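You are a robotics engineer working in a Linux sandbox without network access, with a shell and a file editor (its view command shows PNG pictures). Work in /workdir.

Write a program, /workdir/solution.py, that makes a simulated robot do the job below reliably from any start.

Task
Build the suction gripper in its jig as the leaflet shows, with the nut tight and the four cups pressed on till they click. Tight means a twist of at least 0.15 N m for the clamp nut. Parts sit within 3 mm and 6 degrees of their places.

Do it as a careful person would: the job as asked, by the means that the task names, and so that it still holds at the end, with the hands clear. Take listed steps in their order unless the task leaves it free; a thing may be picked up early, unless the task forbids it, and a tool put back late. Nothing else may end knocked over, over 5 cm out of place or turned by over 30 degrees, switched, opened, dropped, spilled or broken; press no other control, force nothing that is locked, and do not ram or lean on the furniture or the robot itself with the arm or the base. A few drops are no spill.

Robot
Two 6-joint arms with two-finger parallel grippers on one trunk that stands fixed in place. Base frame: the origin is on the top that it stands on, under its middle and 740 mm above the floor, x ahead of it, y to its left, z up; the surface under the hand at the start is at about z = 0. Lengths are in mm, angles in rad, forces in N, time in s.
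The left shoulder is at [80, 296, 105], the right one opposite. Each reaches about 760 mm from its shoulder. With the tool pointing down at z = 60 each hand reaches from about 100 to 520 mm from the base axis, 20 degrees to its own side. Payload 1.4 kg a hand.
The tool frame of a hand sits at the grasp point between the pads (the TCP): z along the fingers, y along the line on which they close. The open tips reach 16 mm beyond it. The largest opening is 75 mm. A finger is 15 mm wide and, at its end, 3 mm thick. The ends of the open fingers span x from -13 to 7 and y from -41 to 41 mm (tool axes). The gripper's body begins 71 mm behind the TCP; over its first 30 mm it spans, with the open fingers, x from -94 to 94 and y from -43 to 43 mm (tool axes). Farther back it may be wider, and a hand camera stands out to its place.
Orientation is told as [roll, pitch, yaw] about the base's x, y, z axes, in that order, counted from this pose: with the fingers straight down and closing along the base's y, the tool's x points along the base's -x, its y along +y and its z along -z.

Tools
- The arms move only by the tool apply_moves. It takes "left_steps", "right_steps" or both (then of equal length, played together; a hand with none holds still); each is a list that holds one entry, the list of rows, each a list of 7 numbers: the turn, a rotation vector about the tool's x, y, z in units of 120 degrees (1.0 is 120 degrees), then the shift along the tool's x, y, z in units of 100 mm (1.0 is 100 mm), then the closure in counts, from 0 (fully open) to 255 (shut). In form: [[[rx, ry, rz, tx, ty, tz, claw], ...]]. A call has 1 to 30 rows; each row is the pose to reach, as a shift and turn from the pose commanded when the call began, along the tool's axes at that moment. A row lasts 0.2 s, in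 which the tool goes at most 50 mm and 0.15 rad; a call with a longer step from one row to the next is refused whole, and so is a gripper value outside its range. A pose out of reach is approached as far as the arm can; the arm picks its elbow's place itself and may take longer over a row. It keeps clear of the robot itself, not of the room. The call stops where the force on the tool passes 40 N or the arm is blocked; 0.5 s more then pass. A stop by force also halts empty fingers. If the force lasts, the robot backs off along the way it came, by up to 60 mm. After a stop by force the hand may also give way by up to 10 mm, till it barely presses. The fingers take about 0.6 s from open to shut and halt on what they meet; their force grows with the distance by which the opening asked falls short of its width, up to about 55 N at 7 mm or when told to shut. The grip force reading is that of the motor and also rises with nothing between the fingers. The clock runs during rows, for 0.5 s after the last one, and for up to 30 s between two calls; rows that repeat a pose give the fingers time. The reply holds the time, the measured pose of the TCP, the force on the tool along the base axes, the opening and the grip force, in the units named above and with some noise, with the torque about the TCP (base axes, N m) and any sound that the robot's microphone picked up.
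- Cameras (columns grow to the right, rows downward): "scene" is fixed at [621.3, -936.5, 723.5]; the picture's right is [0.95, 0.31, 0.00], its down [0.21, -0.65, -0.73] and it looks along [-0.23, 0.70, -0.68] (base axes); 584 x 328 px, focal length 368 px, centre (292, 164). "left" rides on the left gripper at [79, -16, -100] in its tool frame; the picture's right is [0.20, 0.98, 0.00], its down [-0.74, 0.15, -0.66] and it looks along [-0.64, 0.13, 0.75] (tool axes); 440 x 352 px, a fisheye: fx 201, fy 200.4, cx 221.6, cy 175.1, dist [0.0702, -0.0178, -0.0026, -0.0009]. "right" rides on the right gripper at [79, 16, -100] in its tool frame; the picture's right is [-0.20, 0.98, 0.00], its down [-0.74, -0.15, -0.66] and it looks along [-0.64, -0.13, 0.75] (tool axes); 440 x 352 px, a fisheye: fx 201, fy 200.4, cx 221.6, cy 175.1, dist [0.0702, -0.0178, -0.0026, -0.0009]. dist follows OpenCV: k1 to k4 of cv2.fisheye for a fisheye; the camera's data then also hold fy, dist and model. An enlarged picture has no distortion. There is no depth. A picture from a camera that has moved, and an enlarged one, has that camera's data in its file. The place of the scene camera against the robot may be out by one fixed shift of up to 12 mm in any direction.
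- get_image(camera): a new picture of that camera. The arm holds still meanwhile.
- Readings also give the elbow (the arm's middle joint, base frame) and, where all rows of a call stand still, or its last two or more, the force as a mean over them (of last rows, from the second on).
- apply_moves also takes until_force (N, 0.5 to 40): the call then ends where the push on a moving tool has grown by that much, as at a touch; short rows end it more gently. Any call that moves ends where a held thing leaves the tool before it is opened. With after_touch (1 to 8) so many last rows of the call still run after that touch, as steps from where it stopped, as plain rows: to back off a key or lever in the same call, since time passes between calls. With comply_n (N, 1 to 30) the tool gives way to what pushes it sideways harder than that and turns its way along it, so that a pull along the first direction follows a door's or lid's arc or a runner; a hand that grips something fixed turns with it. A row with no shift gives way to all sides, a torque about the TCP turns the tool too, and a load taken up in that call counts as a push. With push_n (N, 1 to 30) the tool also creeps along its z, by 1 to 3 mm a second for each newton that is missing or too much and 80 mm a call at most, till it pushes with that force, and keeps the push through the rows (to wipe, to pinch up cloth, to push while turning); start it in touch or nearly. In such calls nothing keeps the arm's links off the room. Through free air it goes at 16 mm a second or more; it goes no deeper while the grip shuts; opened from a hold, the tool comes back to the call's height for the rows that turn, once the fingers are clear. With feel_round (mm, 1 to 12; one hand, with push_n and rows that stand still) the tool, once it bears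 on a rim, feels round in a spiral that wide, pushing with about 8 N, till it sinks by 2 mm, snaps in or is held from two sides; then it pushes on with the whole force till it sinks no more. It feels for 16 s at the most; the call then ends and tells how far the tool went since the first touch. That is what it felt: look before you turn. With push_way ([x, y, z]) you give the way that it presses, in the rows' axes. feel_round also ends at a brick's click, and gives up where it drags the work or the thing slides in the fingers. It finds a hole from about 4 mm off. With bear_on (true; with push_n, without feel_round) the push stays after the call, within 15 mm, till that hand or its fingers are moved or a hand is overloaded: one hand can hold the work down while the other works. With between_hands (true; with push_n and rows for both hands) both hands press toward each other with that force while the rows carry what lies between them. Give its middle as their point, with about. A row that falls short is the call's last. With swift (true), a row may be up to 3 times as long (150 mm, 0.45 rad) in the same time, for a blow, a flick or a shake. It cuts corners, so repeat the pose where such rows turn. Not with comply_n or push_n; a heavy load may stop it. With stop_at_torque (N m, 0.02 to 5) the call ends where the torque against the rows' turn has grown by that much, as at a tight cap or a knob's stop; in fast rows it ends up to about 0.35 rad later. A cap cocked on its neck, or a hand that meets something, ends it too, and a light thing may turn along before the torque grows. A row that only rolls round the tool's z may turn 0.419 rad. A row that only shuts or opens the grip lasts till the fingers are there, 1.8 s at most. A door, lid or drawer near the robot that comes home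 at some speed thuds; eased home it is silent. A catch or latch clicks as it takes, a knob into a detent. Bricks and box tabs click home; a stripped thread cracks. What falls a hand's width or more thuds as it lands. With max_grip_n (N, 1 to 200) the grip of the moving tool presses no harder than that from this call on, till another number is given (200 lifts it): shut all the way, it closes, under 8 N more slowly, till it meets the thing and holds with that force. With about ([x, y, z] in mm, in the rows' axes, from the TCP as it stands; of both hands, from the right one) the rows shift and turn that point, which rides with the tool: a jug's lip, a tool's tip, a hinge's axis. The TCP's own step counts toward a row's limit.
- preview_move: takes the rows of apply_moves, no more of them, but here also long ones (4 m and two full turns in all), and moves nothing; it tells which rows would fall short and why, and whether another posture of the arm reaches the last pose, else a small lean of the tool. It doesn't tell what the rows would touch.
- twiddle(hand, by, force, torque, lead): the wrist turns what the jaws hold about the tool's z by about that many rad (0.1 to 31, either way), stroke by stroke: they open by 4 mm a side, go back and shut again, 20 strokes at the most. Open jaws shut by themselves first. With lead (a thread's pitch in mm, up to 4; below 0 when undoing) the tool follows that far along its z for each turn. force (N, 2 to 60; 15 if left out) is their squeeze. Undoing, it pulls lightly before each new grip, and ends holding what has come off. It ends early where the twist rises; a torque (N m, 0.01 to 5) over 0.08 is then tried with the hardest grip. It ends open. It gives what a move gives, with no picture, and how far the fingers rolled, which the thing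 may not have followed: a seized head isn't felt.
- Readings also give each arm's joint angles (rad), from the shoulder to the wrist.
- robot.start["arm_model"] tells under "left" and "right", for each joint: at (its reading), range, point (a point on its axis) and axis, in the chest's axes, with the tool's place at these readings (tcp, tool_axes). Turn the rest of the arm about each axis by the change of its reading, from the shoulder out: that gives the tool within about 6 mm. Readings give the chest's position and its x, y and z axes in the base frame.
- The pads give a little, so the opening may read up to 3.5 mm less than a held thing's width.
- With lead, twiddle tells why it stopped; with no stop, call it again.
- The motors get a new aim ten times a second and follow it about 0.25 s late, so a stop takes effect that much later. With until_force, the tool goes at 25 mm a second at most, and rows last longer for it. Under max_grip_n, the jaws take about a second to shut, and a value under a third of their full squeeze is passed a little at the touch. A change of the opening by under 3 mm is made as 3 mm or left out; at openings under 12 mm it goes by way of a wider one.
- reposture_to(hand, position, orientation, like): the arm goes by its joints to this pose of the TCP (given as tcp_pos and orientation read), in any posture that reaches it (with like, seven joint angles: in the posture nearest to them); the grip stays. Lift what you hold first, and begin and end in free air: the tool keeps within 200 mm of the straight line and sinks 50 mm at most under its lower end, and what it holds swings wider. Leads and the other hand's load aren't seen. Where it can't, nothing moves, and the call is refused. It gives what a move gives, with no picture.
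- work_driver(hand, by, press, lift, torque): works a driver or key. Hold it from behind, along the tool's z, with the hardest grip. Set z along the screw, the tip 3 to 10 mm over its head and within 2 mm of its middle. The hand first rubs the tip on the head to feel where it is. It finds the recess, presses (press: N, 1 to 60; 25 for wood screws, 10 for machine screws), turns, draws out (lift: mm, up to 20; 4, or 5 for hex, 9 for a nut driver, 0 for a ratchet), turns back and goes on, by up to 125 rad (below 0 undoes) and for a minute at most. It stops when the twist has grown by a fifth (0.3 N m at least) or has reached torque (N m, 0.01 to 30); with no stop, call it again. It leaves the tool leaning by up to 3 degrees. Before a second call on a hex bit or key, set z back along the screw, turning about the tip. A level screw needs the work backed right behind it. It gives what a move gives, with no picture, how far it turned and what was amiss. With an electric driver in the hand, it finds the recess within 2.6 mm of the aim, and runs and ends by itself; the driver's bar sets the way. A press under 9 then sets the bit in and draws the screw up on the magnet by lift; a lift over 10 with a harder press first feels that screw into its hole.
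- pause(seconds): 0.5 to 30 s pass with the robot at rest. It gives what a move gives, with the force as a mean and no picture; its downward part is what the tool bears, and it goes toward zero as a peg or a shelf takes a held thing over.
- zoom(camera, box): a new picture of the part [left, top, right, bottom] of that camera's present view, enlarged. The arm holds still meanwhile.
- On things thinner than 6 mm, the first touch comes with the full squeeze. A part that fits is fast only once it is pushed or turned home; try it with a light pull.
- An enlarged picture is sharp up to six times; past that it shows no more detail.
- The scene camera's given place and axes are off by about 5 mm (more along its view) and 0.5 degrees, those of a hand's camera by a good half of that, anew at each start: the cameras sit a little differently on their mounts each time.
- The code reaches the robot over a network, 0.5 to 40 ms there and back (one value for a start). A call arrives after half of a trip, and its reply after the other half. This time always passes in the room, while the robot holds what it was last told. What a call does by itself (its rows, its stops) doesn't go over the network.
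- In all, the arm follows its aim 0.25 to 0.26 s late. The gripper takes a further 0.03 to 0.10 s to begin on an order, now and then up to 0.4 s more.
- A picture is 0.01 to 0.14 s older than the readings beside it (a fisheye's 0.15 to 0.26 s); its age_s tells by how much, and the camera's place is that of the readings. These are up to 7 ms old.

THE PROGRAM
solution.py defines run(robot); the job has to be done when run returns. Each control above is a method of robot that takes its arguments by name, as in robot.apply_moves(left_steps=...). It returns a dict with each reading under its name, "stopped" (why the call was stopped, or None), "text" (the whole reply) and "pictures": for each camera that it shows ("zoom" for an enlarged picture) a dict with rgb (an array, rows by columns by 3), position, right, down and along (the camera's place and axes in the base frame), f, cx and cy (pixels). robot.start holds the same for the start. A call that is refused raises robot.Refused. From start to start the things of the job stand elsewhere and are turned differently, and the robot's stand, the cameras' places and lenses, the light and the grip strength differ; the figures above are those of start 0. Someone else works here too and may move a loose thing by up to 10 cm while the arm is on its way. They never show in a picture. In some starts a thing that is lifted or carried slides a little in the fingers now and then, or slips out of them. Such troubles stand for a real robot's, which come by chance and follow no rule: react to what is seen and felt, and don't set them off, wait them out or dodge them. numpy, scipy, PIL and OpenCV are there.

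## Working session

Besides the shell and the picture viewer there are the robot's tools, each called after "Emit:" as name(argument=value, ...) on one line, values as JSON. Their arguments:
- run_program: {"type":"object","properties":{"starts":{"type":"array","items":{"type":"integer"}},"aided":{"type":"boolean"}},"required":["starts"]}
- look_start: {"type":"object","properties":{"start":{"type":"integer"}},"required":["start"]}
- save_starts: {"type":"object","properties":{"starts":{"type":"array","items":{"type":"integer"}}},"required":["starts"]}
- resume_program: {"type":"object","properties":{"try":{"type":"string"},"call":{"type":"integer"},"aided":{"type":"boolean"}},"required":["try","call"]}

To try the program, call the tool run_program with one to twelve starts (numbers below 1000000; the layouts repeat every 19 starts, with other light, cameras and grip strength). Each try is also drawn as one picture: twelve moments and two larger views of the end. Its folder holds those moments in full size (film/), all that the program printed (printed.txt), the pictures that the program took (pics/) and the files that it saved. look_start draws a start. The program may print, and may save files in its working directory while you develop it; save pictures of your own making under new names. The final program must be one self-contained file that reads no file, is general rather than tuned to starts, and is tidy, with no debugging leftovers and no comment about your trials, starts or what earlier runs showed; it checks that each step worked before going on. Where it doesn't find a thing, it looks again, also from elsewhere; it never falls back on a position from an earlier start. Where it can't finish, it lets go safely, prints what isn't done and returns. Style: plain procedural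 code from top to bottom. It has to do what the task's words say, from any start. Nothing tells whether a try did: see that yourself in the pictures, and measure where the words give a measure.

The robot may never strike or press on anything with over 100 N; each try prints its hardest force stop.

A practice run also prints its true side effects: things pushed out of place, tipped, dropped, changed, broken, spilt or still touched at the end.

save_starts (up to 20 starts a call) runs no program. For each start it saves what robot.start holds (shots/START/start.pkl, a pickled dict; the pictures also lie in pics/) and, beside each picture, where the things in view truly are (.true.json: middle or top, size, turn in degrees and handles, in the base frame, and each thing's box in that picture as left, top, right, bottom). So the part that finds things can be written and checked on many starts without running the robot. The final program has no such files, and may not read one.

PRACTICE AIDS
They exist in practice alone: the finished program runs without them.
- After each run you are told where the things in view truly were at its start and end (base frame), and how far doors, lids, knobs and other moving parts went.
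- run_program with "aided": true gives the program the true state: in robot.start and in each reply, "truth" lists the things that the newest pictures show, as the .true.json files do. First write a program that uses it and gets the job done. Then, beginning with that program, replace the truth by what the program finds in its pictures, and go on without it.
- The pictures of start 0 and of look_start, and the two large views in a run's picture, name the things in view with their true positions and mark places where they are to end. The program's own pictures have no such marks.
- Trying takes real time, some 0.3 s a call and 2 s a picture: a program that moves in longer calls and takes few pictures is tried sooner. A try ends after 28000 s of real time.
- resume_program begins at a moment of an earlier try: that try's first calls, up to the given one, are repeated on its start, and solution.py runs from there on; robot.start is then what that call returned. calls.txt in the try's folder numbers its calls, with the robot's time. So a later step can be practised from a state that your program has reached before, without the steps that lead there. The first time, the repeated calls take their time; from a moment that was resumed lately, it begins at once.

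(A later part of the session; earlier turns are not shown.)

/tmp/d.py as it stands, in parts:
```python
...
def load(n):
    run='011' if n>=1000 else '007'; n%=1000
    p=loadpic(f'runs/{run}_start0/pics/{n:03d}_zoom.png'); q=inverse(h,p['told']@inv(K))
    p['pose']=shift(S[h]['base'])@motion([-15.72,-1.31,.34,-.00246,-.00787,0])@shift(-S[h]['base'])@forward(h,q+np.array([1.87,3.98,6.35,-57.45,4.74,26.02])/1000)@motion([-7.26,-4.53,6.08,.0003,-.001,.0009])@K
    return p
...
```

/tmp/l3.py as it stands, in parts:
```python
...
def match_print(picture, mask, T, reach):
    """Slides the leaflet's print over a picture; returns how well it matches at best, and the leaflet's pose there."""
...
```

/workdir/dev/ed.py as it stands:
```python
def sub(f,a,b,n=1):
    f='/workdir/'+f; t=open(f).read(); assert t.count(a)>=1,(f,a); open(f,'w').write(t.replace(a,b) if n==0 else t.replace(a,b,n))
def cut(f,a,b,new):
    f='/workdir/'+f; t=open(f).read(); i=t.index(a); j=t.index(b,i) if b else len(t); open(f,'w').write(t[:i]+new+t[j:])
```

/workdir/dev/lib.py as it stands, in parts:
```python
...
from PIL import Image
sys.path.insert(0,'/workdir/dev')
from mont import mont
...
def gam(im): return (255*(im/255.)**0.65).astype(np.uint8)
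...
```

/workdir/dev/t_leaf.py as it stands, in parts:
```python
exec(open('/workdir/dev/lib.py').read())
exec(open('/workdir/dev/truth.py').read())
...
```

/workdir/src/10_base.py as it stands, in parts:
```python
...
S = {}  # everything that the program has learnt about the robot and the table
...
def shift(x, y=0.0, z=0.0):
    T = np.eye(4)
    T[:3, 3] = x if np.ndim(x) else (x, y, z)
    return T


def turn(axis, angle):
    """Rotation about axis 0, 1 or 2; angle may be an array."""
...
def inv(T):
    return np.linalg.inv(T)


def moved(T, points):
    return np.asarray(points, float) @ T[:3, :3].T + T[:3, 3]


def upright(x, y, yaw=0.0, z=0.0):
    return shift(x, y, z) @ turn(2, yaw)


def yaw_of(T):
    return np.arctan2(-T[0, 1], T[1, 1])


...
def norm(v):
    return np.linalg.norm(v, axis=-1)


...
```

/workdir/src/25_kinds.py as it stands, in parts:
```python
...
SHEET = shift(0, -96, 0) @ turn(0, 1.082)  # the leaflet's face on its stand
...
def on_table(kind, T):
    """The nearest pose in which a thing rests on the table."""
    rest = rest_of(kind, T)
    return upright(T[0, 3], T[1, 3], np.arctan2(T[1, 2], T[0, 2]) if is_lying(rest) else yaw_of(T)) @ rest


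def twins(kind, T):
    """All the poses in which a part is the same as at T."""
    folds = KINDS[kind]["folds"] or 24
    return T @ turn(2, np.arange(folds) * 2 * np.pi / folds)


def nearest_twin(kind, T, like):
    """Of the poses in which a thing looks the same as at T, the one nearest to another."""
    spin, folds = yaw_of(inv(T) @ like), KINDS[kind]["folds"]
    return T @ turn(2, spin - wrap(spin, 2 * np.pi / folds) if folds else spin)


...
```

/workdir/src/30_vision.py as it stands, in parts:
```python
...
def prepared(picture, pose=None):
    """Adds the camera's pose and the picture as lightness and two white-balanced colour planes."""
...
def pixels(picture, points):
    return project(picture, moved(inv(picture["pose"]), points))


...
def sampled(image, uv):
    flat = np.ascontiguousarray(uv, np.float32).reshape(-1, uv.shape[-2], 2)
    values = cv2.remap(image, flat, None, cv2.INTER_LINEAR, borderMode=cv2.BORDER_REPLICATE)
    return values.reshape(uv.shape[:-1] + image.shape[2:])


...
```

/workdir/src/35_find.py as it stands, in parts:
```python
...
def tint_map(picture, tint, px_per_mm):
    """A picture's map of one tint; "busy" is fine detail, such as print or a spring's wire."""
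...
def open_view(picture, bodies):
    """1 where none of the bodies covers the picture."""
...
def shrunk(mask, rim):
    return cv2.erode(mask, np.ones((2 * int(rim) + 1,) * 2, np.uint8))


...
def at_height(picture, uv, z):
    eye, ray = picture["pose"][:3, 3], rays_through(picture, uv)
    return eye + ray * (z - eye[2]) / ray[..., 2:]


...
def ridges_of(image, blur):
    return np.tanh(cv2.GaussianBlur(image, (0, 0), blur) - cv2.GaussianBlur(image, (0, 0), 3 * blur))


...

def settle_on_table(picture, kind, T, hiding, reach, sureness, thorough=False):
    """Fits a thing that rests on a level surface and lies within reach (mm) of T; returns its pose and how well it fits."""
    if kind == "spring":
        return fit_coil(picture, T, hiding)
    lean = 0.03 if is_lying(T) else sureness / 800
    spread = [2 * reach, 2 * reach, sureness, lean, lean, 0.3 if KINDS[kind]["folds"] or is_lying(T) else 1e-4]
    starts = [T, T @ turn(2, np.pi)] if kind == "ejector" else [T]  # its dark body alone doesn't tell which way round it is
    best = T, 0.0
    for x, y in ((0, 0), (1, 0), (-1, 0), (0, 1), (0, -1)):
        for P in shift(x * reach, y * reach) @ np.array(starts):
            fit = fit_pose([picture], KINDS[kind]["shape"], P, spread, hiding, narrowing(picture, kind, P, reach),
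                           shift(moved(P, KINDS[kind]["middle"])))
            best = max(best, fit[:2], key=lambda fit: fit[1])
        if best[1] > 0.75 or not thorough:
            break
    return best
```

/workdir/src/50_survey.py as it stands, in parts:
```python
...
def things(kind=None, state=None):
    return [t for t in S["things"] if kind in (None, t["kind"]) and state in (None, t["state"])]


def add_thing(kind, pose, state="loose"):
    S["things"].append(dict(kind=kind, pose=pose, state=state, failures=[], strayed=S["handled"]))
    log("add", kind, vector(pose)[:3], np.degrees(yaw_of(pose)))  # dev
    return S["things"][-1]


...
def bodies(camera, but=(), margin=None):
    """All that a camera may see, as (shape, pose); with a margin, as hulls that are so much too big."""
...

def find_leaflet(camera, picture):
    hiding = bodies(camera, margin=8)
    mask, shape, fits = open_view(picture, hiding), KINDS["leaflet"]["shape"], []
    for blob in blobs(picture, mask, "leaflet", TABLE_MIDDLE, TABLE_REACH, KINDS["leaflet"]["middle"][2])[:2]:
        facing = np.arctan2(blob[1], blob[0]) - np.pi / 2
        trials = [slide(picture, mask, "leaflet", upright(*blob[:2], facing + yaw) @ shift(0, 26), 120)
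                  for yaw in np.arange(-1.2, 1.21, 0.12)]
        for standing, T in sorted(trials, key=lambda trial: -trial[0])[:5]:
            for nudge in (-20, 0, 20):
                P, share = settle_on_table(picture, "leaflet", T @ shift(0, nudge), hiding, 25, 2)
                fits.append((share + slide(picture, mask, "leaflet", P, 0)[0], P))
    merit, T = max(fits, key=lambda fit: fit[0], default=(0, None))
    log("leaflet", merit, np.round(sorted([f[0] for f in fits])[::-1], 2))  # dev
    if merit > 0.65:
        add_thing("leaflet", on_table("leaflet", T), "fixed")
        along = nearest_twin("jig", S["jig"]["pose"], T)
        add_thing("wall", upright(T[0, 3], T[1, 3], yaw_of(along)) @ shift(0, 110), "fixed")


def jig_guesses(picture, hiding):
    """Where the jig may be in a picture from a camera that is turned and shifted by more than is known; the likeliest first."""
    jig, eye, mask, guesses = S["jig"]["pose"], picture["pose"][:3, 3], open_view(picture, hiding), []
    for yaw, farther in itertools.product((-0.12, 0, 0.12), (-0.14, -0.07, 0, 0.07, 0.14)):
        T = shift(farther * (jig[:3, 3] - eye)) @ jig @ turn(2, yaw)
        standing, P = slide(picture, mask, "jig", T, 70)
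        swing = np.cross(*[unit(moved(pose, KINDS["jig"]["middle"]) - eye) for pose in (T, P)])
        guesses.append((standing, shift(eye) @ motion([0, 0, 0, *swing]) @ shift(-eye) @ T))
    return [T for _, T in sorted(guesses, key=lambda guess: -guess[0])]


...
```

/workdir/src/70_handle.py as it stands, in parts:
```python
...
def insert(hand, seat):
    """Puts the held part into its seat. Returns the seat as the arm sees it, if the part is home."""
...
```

View /tmp/m.png

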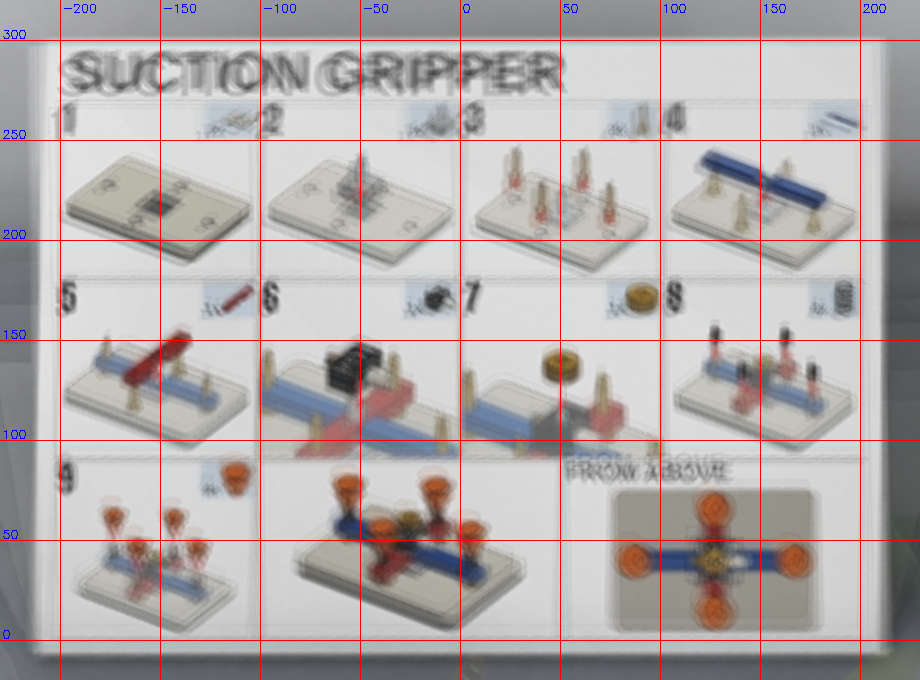

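```bash
cd /workdir && cat src/70_handle.py
```

```text
# ------------------------------------------------------------ handling parts

ASIDE = [(0, 0)] + [(r * np.cos(2.4 * k), r * np.sin(2.4 * k)) for k, r in enumerate(np.linspace(1.1, 2, 4))]
THREAD = 7.5  # how far the nut has to be screwed down


def middle_of(thing):
    return moved(thing["pose"], KINDS[thing["kind"]]["middle"])


def seen_at(thing, T):
    """Notes a loose part's pose, keeping its own axes as nearly as they were."""
    resting = on_table(thing["kind"], nearest_twin(thing["kind"], T, thing["pose"]))
    thing["pose"] = shift(0, 0, np.clip(T[2, 3] - resting[2, 3], -3, 3)) @ resting


def relocate(hand, picture, thing, reach, farthest):
    """Fits a loose part within reach (mm) of where it was last seen, or else seeks it farther round. Returns whether it shows."""
    kind, hiding = thing["kind"], bodies(hand, but=[thing])
    standing, share, T = refit(picture, kind, on_table(kind, thing["pose"]), hiding, reach)
    log("   relocate", kind, round(float(standing), 2), round(float(share), 2), T[:3, 3] - thing["pose"][:3, 3], round(wrap(yaw_of(T) - yaw_of(thing["pose"])), 3), round(picture["f"]))  # dev
    if reach > 20 or share < 0.6: show(kind, picture, [(KINDS[kind]["shape"], T)], hiding)  # dev
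    there = share > 0.55 or (kind == "spring" and standing > 0.3 and scale_at(picture, T[:3, 3]) < 1)
    found = [T] if there else spot(hand, picture, kind, middle_of(thing)[:2], farthest, 1, [thing])
    if not there: log("   lost", kind, [T[:2, 3] - thing["pose"][:2, 3] for T in found])  # dev
    if found:
        seen_at(thing, found[0])
        thing["strayed"] |= not there
    return bool(found)


def relocate_leaflet(hand, picture):
    """Corrects the leaflet's place, if enough of it shows."""
    leaflet = things("leaflet")[0]
    px = scale_at(picture, leaflet["pose"][:3, 3])
    T, share, count, _ = fit_pose([picture], KINDS["leaflet"]["shape"], leaflet["pose"], [3, 5, 0.5, 0.002, 0.002, 0.005],
                                  bodies(hand, but=[leaflet]), np.geomspace(np.clip(20 * px, 6, 25), 3, 5))
    if share > 0.7 and count > 30:
        log("   leaflet", round(float(share), 2), count, milli(inv(leaflet["pose"]) @ T))  # dev
        leaflet["pose"] = on_table("leaflet", T)


def review(hand, target):
    """Checks the part under the hand and those round it, which may have been moved. Returns whether it was found."""
    picture = peek(hand, middle_of(target), 140)
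    relocate_leaflet(hand, picture)
    for thing in sorted(things(state="loose"), key=lambda thing: norm(middle_of(thing) - middle_of(target))):
        marks = pixels(picture, corners_of(thing["kind"], thing["pose"]))
        shown = sampled(open_view(picture, bodies(hand, but=[thing])), marks).mean() > 0.6
        if thing is target or (shown and norm(middle_of(thing) - middle_of(target)) < 130):
            if not relocate(hand, picture, thing, 18, 125) and thing is target:
                return False
    return True


def measure(hand, thing):
    """Takes a close-up of a loose part; returns whether it shows.

    Its size in the picture tells how far off it is, and so how high over the table the arm truly is.
    """
    arm, kind = S[hand], thing["kind"]
    picture, hiding = peek(hand, corners_of(kind, thing["pose"]), 16), bodies(hand, but=[thing])
    if thing["strayed"] and "falls" in KINDS[kind]:
        _, share, T = refit_fallen(picture, kind, thing["pose"], hiding)
        seen_at(thing, T if share > 0.6 else thing["pose"])
    if not relocate(hand, picture, thing, 21, 30):
        return False
    thing["strayed"] = False
    T, share, _ = fine_fit(picture, kind, thing["pose"], hiding)
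    log("   measure", kind, round(float(share), 2), T[:3, 3] - thing["pose"][:3, 3], "z", round(T[2, 3], 2), round(np.degrees(lean_of(T))))  # dev
    show("measure " + kind, picture, [(KINDS[kind]["shape"], T)], bodies(hand, but=[thing]))  # dev
    if share > 0.6:
        seen = inv(picture["pose"]) @ T
        if "rough" not in KINDS[kind] and lean_of(T) < 0.1:
            arm["levels"].append([*arm["q"], *seen[:3, 3]])
            learn_errors(hand)
        seen_at(thing, tool_at(hand) @ arm["lens"] @ seen)
    return True


def holding(hand):
    arm = S[hand]
    about = arm["load"] and GRIPS[arm["load"]["kind"]]
    return bool(about) and -5 - about.get("give", 0) < arm["gap"] + 1.5 - about["width"] < 5


def set_gap(hand, gap, squeeze=200):
    """Opens or shuts the fingers; a soft squeeze takes its time."""
    for _ in range(6):
        before = S[hand]["gap"]
        send(hand, [S[hand]["q"]] * (2 if squeeze == 200 else 5), gap, max_grip_n=squeeze)
        if squeeze == 200 or abs(S[hand]["gap"] - before) < 0.5:
            break


def rise(hand, height):
    return glide(hand, above(hand, tool_at(hand), height, S[hand]["gap"]))


def still_fits(hand, thing, grasp, gap, planned):
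    """Whether the tool can go on to a grasp that was planned for another pose of the part."""
    T = on_table(thing["kind"], thing["pose"]) @ grasp
    change = vector(inv(planned) @ T)
    return norm(change[:3]) < 25 and norm(change[3:]) < 0.3 and effort(hand, T, gap, surroundings(hand, [thing])) < np.inf


def approach(hand, thing, grasp, gap):
    """Holds the hand over a loose part and measures that, from high up and again from just over it.

    Returns whether the tool can go to grasp, in the part's axes.
    """
    T, S["handled"] = thing["pose"] @ grasp, True
    high = 108 - T[2, 3]
    low = corners_of(thing["kind"], thing["pose"])[:, 2].max() + 10 - clearance(T[None], gripper_balls(hand, gap), [])[1][0]
    if not go_to(hand, angles_for(hand, above(hand, T, high, gap)), gap):
        return False
    if not (review(hand, thing) and measure(hand, thing)):
        forget(thing)
        return False
    if not still_fits(hand, thing, grasp, gap, T):
        return False
    T = thing["pose"] @ grasp
    glide(hand, above(hand, T, high, gap))
    if low < high - 15 and len(thing["failures"]) < 3:
        glide(hand, above(hand, T, low, gap))
        if not (measure(hand, thing) and still_fits(hand, thing, grasp, gap, T)):
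            log("SECOND LOOK FAILED", thing["kind"])  # dev
            rise(hand, high - low)
            return False
        log("   second", thing["pose"] @ grasp[:, 3] - T[:, 3])  # dev
        if norm(thing["pose"] @ grasp[:, 3] - T[:, 3]) > 4:
            glide(hand, above(hand, thing["pose"] @ grasp, low, gap))
    return True


def grab(hand, thing, grasp):
    """Comes down on a part, shuts the fingers and lifts it. Returns whether it is held."""
    arm, kind, T = S[hand], thing["kind"], thing["pose"] @ grasp
    glide(hand, above(hand, T, 10, wide_gap(kind)))
    if settle(hand, T, 3, 1.2, PAD[None], rounds=4) > 5:
        log("NOT THERE")  # dev
        rise(hand, 80)
        return False
    sink(hand, tool_at(hand)[2, 3] - T[2, 3])
    seen = inv(tool_at(hand)) @ thing["pose"]  # dev
    set_gap(hand, 0, GRIPS[kind].get("squeeze", 200))
    arm["load"], thing["state"] = thing, "held"
    arm["grip"] = arm["taken"] = squared(kind, inv(tool_at(hand)) @ thing["pose"])
    log("   closed", arm["gap"], milli(seen @ grasp), milli(arm["grip"] @ grasp))  # dev
    if holding(hand):
        rise(hand, 40)
    if not holding(hand):
        log("   NOT HELD", arm["gap"])  # dev
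        arm["load"], thing["state"] = None, "loose"
        set_gap(hand, wide_gap(kind))
        rise(hand, 60)
    return holding(hand)


def dragged(hand, thing, grasp, angle):
    """A pull by a hole in a part, at an angle to the way to the arm, for as long as all stays clear.

    Returns how much nearer it brings the part, the tool's poses, and the part's last pose.
    """
    hulls, base, hole = surroundings(hand, [thing]), S[hand]["base"], moved(grasp, TIP) * [1, 1, 0]
    tools, poses = [thing["pose"] @ grasp], [thing["pose"]]
    step = moved(turn(2, angle), 4 * unit((base - tools[0][:3, 3]) * [1, 1, 0]))
    for _ in range(28):
        tip, swing = moved(poses[-1], hole), np.cross(poses[-1][:3, :3] @ hole, step)[2] / (1.6 * hole @ hole)
        tools.append(shift(step) @ tools[-1])
        poses.append(shift(tip + step) @ turn(2, swing) @ shift(-tip) @ poses[-1])
    rooms = np.array([clearance(np.array(tools), gripper_balls(hand, 0), hulls, 9.0)[0],
                      clearance(np.array(poses), load_balls(thing["kind"], np.eye(4)), hulls, 5.0)[0]])
    clear = np.all(rooms > rooms[:, :1] - 1, axis=0) & in_range(angles_for(hand, np.array(tools)))
    last = max(np.argmin([*clear, False]) - 1, 0)
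    return norm(poses[0][:3, 3] - base) - norm(poses[last][:3, 3] - base), np.array(tools[:last + 1]), poses[last]


def best_pull(hand, thing, grasp):
    return max((dragged(hand, thing, grasp, angle) for angle in np.arange(-0.9, 1, 0.3)), key=lambda pull: pull[0])


def rake(thing):
    """Draws an arm that lies too far off nearer, with the shut fingertips in the hole at one end. Returns whether there was a way."""
    hand = min(HANDS, key=lambda hand: norm(thing["pose"][:2, 3] - S[hand]["base"][:2]))
    holes = GRIPS[thing["kind"]]["keys"]
    choices = np.array(list(itertools.product(range(2), np.radians(np.arange(0, 360, 5)), np.radians([20, 35, 48, 54, 59, 64]), np.arange(-1.6, 1.7, 0.4))))
    hole, heading, tilt, roll = choices.T
    tools = np.array([shift(x, y, 13) for x, y, _ in holes])[hole.astype(int)] @ turn(2, heading) @ turn(1, -tilt) @ DOWN @ turn(2, roll) @ shift(-TIP)
    cost = effort(hand, on_table(thing["kind"], thing["pose"]) @ tools, 0, surroundings(hand, [thing])) + np.abs(roll) + tilt
    gains = {k: best_pull(hand, thing, tools[k])[0] for k in np.argsort(cost)[:80] if cost[k] < np.inf}
    k = min((k for k in gains if gains[k] > 8), key=lambda k: cost[k] - gains[k] / 15, default=None)
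    if k is not None: log("rake", choices[k], cost[k], gains[k])  # dev
    if k is None or not approach(hand, thing, tools[k], 0):
        return k is not None
    _, path, pose = best_pull(hand, thing, tools[k])
    glide(hand, above(hand, path[0], 14, 0))
    if len(path) > 1 and settle(hand, shift(-0.25 * (path[1] - path[0])[:3, 3]) @ path[0], 5, 1.2, TIP[None], rounds=4) < 4:
        sink(hand, 5)
        follow(hand, np.vstack([S[hand]["q"], angles_for(hand, path[1:])]), lead=bearing(hand, TIP, [0, 0, -2]))
        log("   raked", moved(tool_at(hand), TIP) - moved(path[0], TIP), S[hand]["force"])  # dev
        thing["pose"] = pose
    rise(hand, 90)
    review(hand, thing)
    return True


def squared(kind, grip):
    """A part's pose in the tool's axes after the pads have centred it and turned it square to themselves."""
    own = moved(inv(grip), PAD)
    closing = grip[1, :3] * [1, 1, 0]
    if len(GRIPS[kind]["headings"]) == 2:
        closing = np.round(closing)
    closing = unit(closing)
    pivot = moved(grip, own - closing * (own @ closing))
    R = motion([0, 0, 0, *np.cross(grip[:3, :3] @ closing, [0, 1, 0])])
    return shift(pivot * [1, 0, 1]) @ R @ shift(-pivot) @ grip


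def let_go(hand, state, pose):
    """Opens the fingers and lifts them clear of the part, which is now at pose."""
    arm, thing = S[hand], S[hand]["load"]
    set_gap(hand, narrow_gap(thing["kind"]))
    arm["load"] = None
    thing.update(state=state, pose=pose)
    rise(hand, max(corners_of(thing["kind"], pose)[:, 2].max() + 32 - tool_at(hand)[2, 3], 25))
    reset_aim(hand)


def put(hand, place):
    """Sets the held part down on the table."""
    arm, kind = S[hand], S[hand]["load"]["kind"]
    places = twins(kind, place)
    cost = effort(hand, shift(0, 0, 3) @ places @ inv(arm["grip"]), wide_gap(kind), surroundings(hand))
    place = places[cost.argmin()]
    if cost.min() == np.inf or not go_to(hand, angles_for(hand, above(hand, place @ inv(arm["grip"]), 60, arm["gap"]))) or not holding(hand):
        return False
    check_grip(hand, peek(hand, corners_of(kind, tool_at(hand) @ arm["grip"]), 25))
    T = place @ inv(arm["grip"])
    glide(hand, above(hand, T, 4, arm["gap"]))
    glide(hand, shift(0, 0, -2) @ T, step=3)
    log("   put", milli(inv(T @ arm["grip"]) @ tool_at(hand) @ arm["grip"]))  # dev
    let_go(hand, "loose", on_table(kind, tool_at(hand) @ arm["grip"]))
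    return True


def built_shape():
    jig = S["jig"]["pose"]
    return KINDS["jig"]["shape"] + [part for thing in things(state="built") if thing["kind"] != "spring"
                                    for part in placed(KINDS[thing["kind"]]["shape"], inv(jig) @ thing["pose"])]


def check_grip(hand, picture):
    """Measures how the held part sits in the fingers.

    Unless the picture clearly shows that it has slid or turned, it still sits nearly as it was taken.
    """
    arm, kind, tool = S[hand], S[hand]["load"]["kind"], tool_at(hand)
    if arm["gap"] < GRIPS[kind]["width"] - 5:  # it is squeezed out of shape
        return
    hiding, known, shape = bodies(hand, but=[arm["load"]]), tool @ arm["taken"], KINDS[kind]["shape"]
    pad, play = shift(moved(tool, PAD)) @ turn(2, np.arctan2(-tool[0, 1], tool[1, 1])), np.array(GRIPS[kind]["play"])
    depths = np.arange(3, corners_of(kind, known)[:, 2].max() - moved(tool, TIP)[2], 3)
    turns = [pad @ turn(axis, k * play[3 + axis]) @ inv(pad) for axis in np.flatnonzero(play[3:] > 0.05) for k in (1, -1, 2, -2)]
    coarse = fit_pose([picture], shape, known, play, hiding, narrowing(picture, kind, known, 4), pad)[0]
    slid, merit = known, 0.0
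    for start in [tool @ arm["grip"], coarse, *np.array([shift(0, 0, -depth) for depth in (*depths, -3, -6)] + turns) @ known]:
        if merit < 0.7:
            fit = fit_pose([picture], shape, start, play, hiding, [], pad, finish=narrowing(picture, kind, known, 2.5))
            slid, merit = fit[:2] if fit[1] > merit + 0.1 else (slid, merit)
    T, share, _, _ = fit_pose([picture], shape, known, [0.25, 0.15, 0.25, 0.002, 0.003, 0.003], hiding, [], pad,
                              0.5 * vector(inv(pad) @ slid @ inv(known) @ pad), finish=narrowing(picture, kind, known, 1.3))
    log("   loose", round(float(merit), 2), milli(inv(pad) @ slid @ inv(known) @ pad))  # dev
    S["loose"] = merit, share, milli(inv(pad) @ slid @ inv(known) @ pad)  # dev
    if merit > max(share + 0.15, 0.5):
        log("SLID", kind, round(float(share), 2), round(float(merit), 2), milli(inv(pad) @ slid @ inv(known) @ pad))  # dev
        T, share, arm["taken"] = slid, merit, inv(tool) @ nearest_twin(kind, slid, known)
    log("   in hand", round(float(share), 2), milli(inv(pad) @ T @ inv(known) @ pad), round(picture["f"]))  # dev
    if share > 0.5:
        arm["grip"] = inv(tool) @ nearest_twin(kind, T, known)


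def seat_in(hand, picture, seat):
    """Measures the jig, with what is built in it, in a picture. Returns the seat as this arm now sees it."""
    jig, px = S["jig"]["pose"], scale_at(picture, seat[:3, 3])
    hiding = bodies(hand, but=[S["jig"], *[thing for thing in things(state="built") if thing["kind"] != "spring"]])
    seen, share, count, doubt = fit_pose([picture], built_shape(), jig, [2, 2, 0.7, 0.003, 0.003, 0.006], hiding,
                                         [max(3 * px, 5), max(1.5 * px, 4)], shift(seat[:3, 3]), finish=[max(px, 3), 2.5])
    log("   jig", round(float(share), 2), count, milli(inv(shift(seat[:3, 3])) @ seen @ inv(jig) @ shift(seat[:3, 3])), np.sqrt(np.diag(doubt))[:3])  # dev
    S["seen"] = seen  # dev
    return seen @ inv(jig) @ seat if share > 0.4 and count > 15 else seat


def aim_at(hand, seat):
    """Measures the held part and the jig in one picture. Returns the seat as this arm now sees it."""
    arm, kind = S[hand], S[hand]["load"]["kind"]
    picture = peek(hand, np.vstack([corners_of(kind, tool_at(hand) @ arm["grip"]), moved(seat, GRIPS[kind]["keys"])]), 14)
    check_grip(hand, picture)
    seen = seat_in(hand, picture, seat)
    show("aim " + kind, picture, [(built_shape(), S["seen"]), (KINDS[kind]["shape"], tool_at(hand) @ arm["grip"])], [(fingers(arm["gap"]), tool_at(hand))])  # dev
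    return seen


def inspect(hand, thing):
    """Looks at a part that has been let go in its seat. Returns how far it stands over that; None if it doesn't show there."""
    kind, seat = thing["kind"], thing["pose"]
    for margin in (25, 50, 80):
        picture = peek(hand, corners_of(kind, seat), margin)
        seen, hiding, best = seat_in(hand, picture, seat), bodies(hand, but=[thing]), (None, 0.0)
        for height in [0, -2, *np.arange(3, GRIPS[kind]["entry"] + 1, 3)]:
            if best[1] < 0.7:
                fit = fit_pose([picture], KINDS[kind]["shape"], shift(0, 0, height) @ seen, [1, 1, 2, 0.01, 0.01, 0.02], hiding, [],
                               finish=narrowing(picture, kind, seen, 2.5))
                best = fit[:2] if fit[1] > best[1] + 0.15 else best
        if best[1] > 0: log("   inspect", kind, round(float(best[1]), 2), milli(inv(seen) @ best[0]))  # dev
        show("inspect " + kind, picture, [(KINDS[kind]["shape"], best[0] if best[1] else seen)], hiding)  # dev
        if best[1] > 0.5 and ((inv(seen) @ best[0])[2, 3] < 3 or margin == 80):
            return (inv(seen) @ best[0])[2, 3]
        rise(hand, 15)
    return None


def over(hand, seat):
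    """Where the held part is, in the axes of its seat."""
    return inv(seat) @ tool_at(hand) @ S[hand]["grip"]


def line_up(hand, seat, aside):
    """Holds the part just over its seat, so that sinking brings it to the mouth.

    Returns the seat as the arm sees it; None if the part is gone or can't be brought there.
    """
    arm, about = S[hand], GRIPS[S[hand]["load"]["kind"]]
    for look in range(4):
        if not holding(hand):
            return None
        seen = aim_at(hand, seat)
        meeting, keys = shift(*aside, about["entry"] - 0.5) @ seen @ inv(arm["grip"]), moved(arm["grip"], about["keys"])
        log("   miss", round(miss_of(hand, meeting, keys), 2))  # dev
        if look == 3 or (look and miss_of(hand, meeting, keys) < 0.5 + 0.2 * look):
            break
        if look == 0:
            glide(hand, shift(0, 0, 12) @ meeting, step=8)
        settle(hand, meeting, 7, 0.5, keys)
    log("   hover", milli(over(hand, seen)), arm["force"])  # dev
    return seen if miss_of(hand, meeting, keys) < 2.5 else None


def work_down(hand, seen, height):
    """Lets the part down to a height over its seat, shaking it where it catches. Returns whether it got there."""
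    sides = [1.3, 2.0, 2.6]
    while holding(hand) and norm(over(hand, seen)[:2, 3]) < 6:
        before = over(hand, seen)[2, 3]
        if before <= height or not sides:
            return before <= height
        wiggle(hand, S[hand]["grip"][:3, 3], 2.5, sides[0], 150)
        log("   wiggled", milli(over(hand, seen)), S[hand]["force"])  # dev
        if over(hand, seen)[2, 3] > before - 1:
            sides.pop(0)
    return False


def lower_in(hand, seen):
    """Lowers a part that is lined up. Returns whether it is home, or for the nut, on its thread."""
    arm, kind = S[hand], S[hand]["load"]["kind"]
    entry = GRIPS[kind]["entry"]
    sink(hand, over(hand, seen)[2, 3] - entry + 6)
    log("   sunk", milli(over(hand, seen)), arm["force"])  # dev
    if kind == "nut":
        wiggle(hand, arm["grip"][:3, 3], 2.5, 1.3, 150)
        log("   wiggled", milli(over(hand, seen)), arm["force"])  # dev
        return abs(over(hand, seen)[2, 3] - THREAD) < 2.5 and norm(over(hand, seen)[:2, 3]) < 4
    if not work_down(hand, seen, entry - 4):
        return False
    glide(hand, shift(0, 0, -3) @ seen @ inv(arm["grip"]), step=4)
    log("   down", milli(over(hand, seen)), arm["force"])  # dev
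    return work_down(hand, seen, 3.5 if kind == "cup" else 2)


def insert(hand, seat):
    """Puts the held part into its seat. Returns the seat as the arm sees it, if the part is home."""
    arm, kind = S[hand], S[hand]["load"]["kind"]
    entry = GRIPS[kind]["entry"]
    cost = seating_effort(arm["load"], shift(0, 0, 3) @ twins(kind, seat) @ inv(arm["grip"]))
    seat = twins(kind, seat)[cost.argmin()]
    if cost.min() == np.inf or not go_to(hand, angles_for(hand, above(hand, shift(0, 0, entry) @ seat @ inv(arm["grip"]), 30, arm["gap"]))):
        return None
    for aside in ASIDE:
        seen = line_up(hand, seat, aside)
        if seen is None or lower_in(hand, seen):
            return seen
        log("RETRY", kind)  # dev
        glide(hand, shift(0, 0, entry + 15 - over(hand, seen)[2, 3]) @ tool_at(hand), step=8)
    return None
```

```bash
cd /workdir && cat > /tmp/e1.py <<'EOF'
import sys; sys.path.insert(0,'/workdir/dev')
from ed import *
sub('src/25_kinds.py','''COIL = ''','''PRINT = ((-197, 52, 274, 293, 6), (-190, -112, 195, 236, 4), (-88, -12, 195, 236, 2), (15, 88, 195, 236, 2), (115, 188, 195, 243, 2),
         (120, 183, 217, 243, 4), (-188, -112, 102, 140, 2), (-180, -125, 117, 150, 4), (-66, -39, 124, 149, 9), (-98, -15, 93, 126, 4),
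         (3, 82, 93, 120, 4), (115, 188, 102, 145, 3), (-182, -120, 15, 60, 3), (-72, 18, 16, 62, 8), (76, 180, 5, 75, 5),
         (78, 175, 32, 47, 5))  # the patches of ink on it: left, right, bottom, top, darkness
COIL = ''')
sub('src/35_find.py','''def settle_on_table(''','''def match_print(picture, mask, T, reach):
    """Slides the leaflet's print over a picture; returns how well it matches at best, and the leaflet's pose there."""
    def spots(spare):
        return np.stack(np.meshgrid(np.arange(-210 - spare, 211 + spare, 5), np.arange(-spare, 301 + spare, 5), 0), -1)[:, :, 0]

    x, y, _ = np.moveaxis(spots(0), -1, 0)
    model = ridges_of(np.float32(sum(ink * (x > a) * (x < b) * (y > c) * (y < d) for a, b, c, d, ink in PRINT)) / 3, 1.5)
    uv = pixels(picture, moved(T @ SHEET, spots(reach)))
    window = ridges_of(5 * sampled(tint_map(picture, "dark", 1), uv), 1.5) * shrunk(sampled(mask, uv), 2)
    power = np.sqrt(cv2.matchTemplate(window ** 2, np.ones_like(model), cv2.TM_CCORR) + 20)
    _, merit, _, place = cv2.minMaxLoc(cv2.matchTemplate(window, model / norm(model.ravel()), cv2.TM_CCORR) / power)
    middle, there = moved(T @ SHEET, [[0, 150, 0], [*(5 * np.array(place) - reach + [0, 150]), 0]])
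    return merit, shift(at_height(picture, pixels(picture, there), middle[2]) - middle) @ T


def settle_on_table(''')
cut('src/50_survey.py','def find_leaflet(camera, picture):','def jig_guesses(','''def find_leaflet(camera, picture):
    """Adds the leaflet, and the wall behind it, if a picture shows its print facing the jig."""
    jig, mask = S["jig"]["pose"], open_view(picture, bodies(camera, margin=8))
    fits = [match_print(picture, mask, P @ shift(0, behind) @ turn(2, yaw), 240)
            for P in twins("jig", jig) for behind in (260, 340, 420) for yaw in np.arange(-0.6, 0.61, 0.15)]
    for reach, swing, count in ((60, 0.08, 8), (20, 0.04, 4), (10, 0.02, 2)):
        fits = sorted([fit for fit in fits if moved(inv(fit[1]), jig[:3, 3])[1] < -200], key=lambda fit: -fit[0])[:count]
        fits = [max((match_print(picture, mask, T @ turn(2, yaw), reach) for yaw in (-swing, 0, swing)), key=lambda fit: fit[0])
                for _, T in fits]
    merit, T = max(fits, key=lambda fit: fit[0], default=(0, None))
    log("leaflet", merit)  # dev
    S["leaflet merit"] = merit  # dev
    if merit > 0.47:
        add_thing("leaflet", T, "fixed")
        add_thing("wall", upright(T[0, 3], T[1, 3], yaw_of(nearest_twin("jig", jig, T))) @ shift(0, 110), "fixed")


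''')
EOF
python3 /tmp/e1.py; cat dev/ed.py; cat > /tmp/l5.py <<'EOF'
exec(open('/workdir/dev/lib.py').read())
def log(*a): pass
ims=[]
for f in sorted(glob.glob('/tmp/leaf_*.pkl')):
    keep,p,jig,L,adrift=pickle.load(open(f,'rb')); S.clear(); S.update(keep); pose=p['pose']; p=prepared(p,pose)
    S['things']=[t for t in S['things'] if t['kind']=='mast']; S['jig']=dict(kind='jig',pose=jig,state='fixed'); S['things'].append(S['jig'])
    t0=time.time(); find_leaflet('scene',p); m=S['leaflet merit']; T=things('leaflet')[0]['pose'] if things('leaflet') else np.eye(4); dt=time.time()-t0
    P,share=settle_on_table(p,'leaflet',T,bodies('scene',things('leaflet'),margin=8),10,2); P=on_table('leaflet',P)
    # false-alarm level: the same with the leaflet masked off
    if things('leaflet'): find_leaflet('scene',p)
    rel=lambda T:(round((np.degrees(yaw_of(T)-yaw_of(jig))+90)%180-90),*moved(inv(T),jig[:3,3])[:2].round().astype(int).tolist())
    s=int(f[:-4].split('start')[1]); print(s%19,s,'%.2f false %.2f share %.2f'%(m,S['leaflet merit'],share),rel(T),rel(P),rel(L),'%.1fs'%dt)
    g=np.stack(np.meshgrid(np.arange(-250,250,2.4),np.arange(335,-40,-2.4),0.),-1)[:,:,0]
    im=gam(sampled(p['rgb'].astype(np.uint8),pixels(p,moved(T@SHEET,g)))).copy(); cv2.rectangle(im,(17,16),(191,139),(255,0,0),1); cv2.putText(im,str(s),(3,14),0,.5,(255,255,0)); ims.append(im)
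ims+=[ims[0]*0]*(-len(ims)%6)
cv2.imwrite('/tmp/m.png',np.vstack([np.hstack(ims[i:i+6]) for i in range(0,len(ims),6)])[...,::-1])
EOF
python3 /tmp/l5.py | sort -n
```

```text
def sub(f,a,b,n=1):
    f='/workdir/'+f; t=open(f).read(); assert t.count(a)>=1,(f,a); open(f,'w').write(t.replace(a,b) if n==0 else t.replace(a,b,n))
def cut(f,a,b,new):
    f='/workdir/'+f; t=open(f).read(); i=t.index(a); j=t.index(b,i) if b else len(t); open(f,'w').write(t[:i]+new+t[j:])
0 209 0.70 false 0.29 share 0.85 (0, -43, -315) (1, -48, -315) (1, -48, -315) 0.9s
1 191 0.65 false 0.31 share 0.82 (-1, 59, -339) (-2, 67, -336) (-2, 67, -336) 2.2s
1 210 0.52 false 0.31 share 0.77 (-3, 73, -339) (-2, 66, -338) (-2, 65, -338) 1.1s
1 39 0.66 false 0.33 share 0.45 (-1, 65, -338) (0, 51, -336) (-2, 76, -337) 1.9s
2 211 0.67 false 0.21 share 0.77 (-3, 49, -304) (-3, 50, -298) (4, 32, -347) 1.0s
2 40 0.68 false 0.33 share 0.82 (-2, 44, -307) (-3, 50, -306) (-3, 50, -306) 1.0s
3 193 0.71 false 0.21 share 0.80 (2, -67, -340) (2, -76, -344) (2, -77, -345) 2.3s
3 41 0.68 false 0.33 share 0.43 (1, -56, -333) (0, -52, -331) (2, -63, -332) 1.4s
4 213 0.72 false 0.30 share 0.38 (-2, -36, -362) (-3, -27, -361) (-1, -54, -354) 1.0s
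4 42 0.67 false 0.31 share 0.21 (-2, -55, -358) (-3, -45, -359) (-1, -56, -352) 1.7s
5 214 0.63 false 0.24 share 0.31 (0, -26, -343) (3, -55, -340) (63, 118, 4) 0.9s
5 43 0.70 false 0.27 share 0.39 (-1, -2, -318) (-2, 4, -316) (0, -10, -318) 2.9s
6 196 0.54 false 0.26 share 0.99 (3, 27, -328) (2, 34, -326) (2, 34, -326) 3.3s
6 215 0.67 false 0.34 share 0.74 (2, 45, -325) (2, 39, -323) (2, 38, -318) 1.3s
7 197 0.61 false 0.30 share 0.93 (-2, 28, -328) (-2, 29, -323) (-2, 29, -323) 4.1s
7 216 0.63 false 0.28 share 0.73 (-5, 27, -339) (-5, 43, -328) (-5, 45, -327) 2.0s
7 45 0.65 false 0.27 share 0.84 (-6, 28, -324) (-6, 20, -324) (-6, 29, -324) 1.0s
8 198 0.41 false 0.41 share 0.07 (45, 358, -191) (44, 366, -187) (-4, 122, -344) 2.2s
8 217 0.56 false 0.34 share 0.69 (-5, 131, -357) (-5, 131, -355) (-5, 131, -355) 3.9s
9 218 0.71 false 0.28 share 0.80 (-2, -5, -343) (-1, -10, -346) (-1, 83, -346) 0.9s
11 220 0.62 false 0.34 share 0.92 (-2, 56, -344) (-2, 52, -339) (-2, 52, -339) 2.5s
12 202 0.68 false 0.26 share 0.55 (2, -14, -378) (2, -13, -373) (2, -13, -373) 1.6s
12 202 0.68 false 0.26 share 0.55 (2, -14, -378) (2, -14, -373) (2, -14, -373) 2.8s
12 221 0.60 false 0.24 share 0.30 (2, -12, -346) (4, -33, -344) (8, -53, -328) 1.4s
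13 203 0.70 false 0.33 share 0.36 (-1, -2, -331) (-2, 7, -329) (0, -9, -330) 1.0s
13 222 0.68 false 0.34 share 0.79 (-2, 2, -334) (0, -10, -329) (0, -10, -329) 1.6s
14 223 0.66 false 0.38 share 0.81 (0, -55, -340) (0, -60, -336) (0, -60, -336) 1.2s
14 52 0.41 false 0.41 share 0.09 (45, 366, -196) (45, 364, -201) (2, 9, -348) 2.3s
15 205 0.70 false 0.33 share 0.86 (-1, -39, -352) (-1, -40, -358) (-1, -40, -358) 1.0s
15 205 0.70 false 0.34 share 0.86 (-1, -39, -352) (-1, -40, -358) (-1, -40, -358) 1.8s
15 224 0.69 false 0.28 share 0.82 (-2, -38, -362) (-1, -47, -364) (1, -64, -353) 1.6s
16 206 0.68 false 0.31 share 0.83 (-2, -42, -355) (-2, -41, -355) (-2, -41, -355) 1.3s
16 225 0.60 false 0.36 share 0.98 (-2, -34, -352) (-2, -34, -347) (-2, -34, -347) 1.7s
17 207 0.56 false 0.29 share 0.92 (-2, 100, -312) (-2, 99, -308) (-2, 99, -308) 2.3s
18 208 0.70 false 0.27 share 0.84 (-10, 13, -325) (-9, 15, -330) (-9, 5, -330) 1.7s
```

```bash
cd /workdir && cat > /tmp/e1.py <<'EOF'
import sys; sys.path.insert(0,'/workdir/dev')
from ed import *
cut('src/35_find.py','    uv = pixels(picture, moved(T @ SHEET, spots(reach)))','    middle, there = moved(T @ SHEET','''    model, uv = model / norm(model.ravel()), pixels(picture, moved(T @ SHEET, spots(reach)))
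    seen = shrunk(sampled(mask, uv), 1)
    window = ridges_of(5 * sampled(tint_map(picture, "dark", 1), uv), 1.5) * seen
    power = (cv2.matchTemplate(window ** 2, np.ones_like(model), cv2.TM_CCORR) + 20) * (cv2.matchTemplate(seen, model ** 2, cv2.TM_CCORR) + 0.5)
    _, merit, _, place = cv2.minMaxLoc(cv2.matchTemplate(window, model, cv2.TM_CCORR) / np.sqrt(power / 1.5))
''')
sub('src/50_survey.py','''    S["leaflet merit"] = merit  # dev''','''    S["leaflet merit"] = merit, T  # dev''')
EOF
python3 /tmp/e1.py; sed -i "s/m=S\['leaflet merit'\]; T=.*np.eye(4); dt/m,T=S['leaflet merit']; dt/; s/%(m,S\['leaflet merit'\],share)/%(m,S['leaflet merit'][0],share)/" /tmp/l5.py; python3 /tmp/l5.py | sort -k3 -n | awk 'NR<9{print} {if($5>m&&$5!=$3)m=$5} END{print "max false",m}'
```

```text
8 198 0.51 false 0.40 share 0.69 (-4, 125, -341) (-4, 122, -344) (-4, 122, -344) 1.4s
8 217 0.56 false 0.36 share 0.69 (-5, 131, -357) (-5, 131, -355) (-5, 131, -355) 1.5s
14 52 0.57 false 0.36 share 0.49 (1, -66, -341) (-2, -49, -340) (2, 9, -348) 1.6s
6 196 0.57 false 0.30 share 0.99 (3, 27, -328) (2, 34, -326) (2, 34, -326) 2.4s
1 210 0.61 false 0.32 share 0.77 (-2, 69, -338) (-2, 66, -338) (-2, 65, -338) 1.8s
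17 207 0.62 false 0.31 share 0.92 (-2, 100, -312) (-2, 99, -308) (-2, 99, -308) 1.4s
1 191 0.65 false 0.37 share 0.80 (-1, 64, -339) (-2, 67, -336) (-2, 67, -336) 1.5s
11 220 0.65 false 0.42 share 0.92 (-2, 52, -345) (-2, 52, -339) (-2, 52, -339) 1.5s
max false 0.42
```

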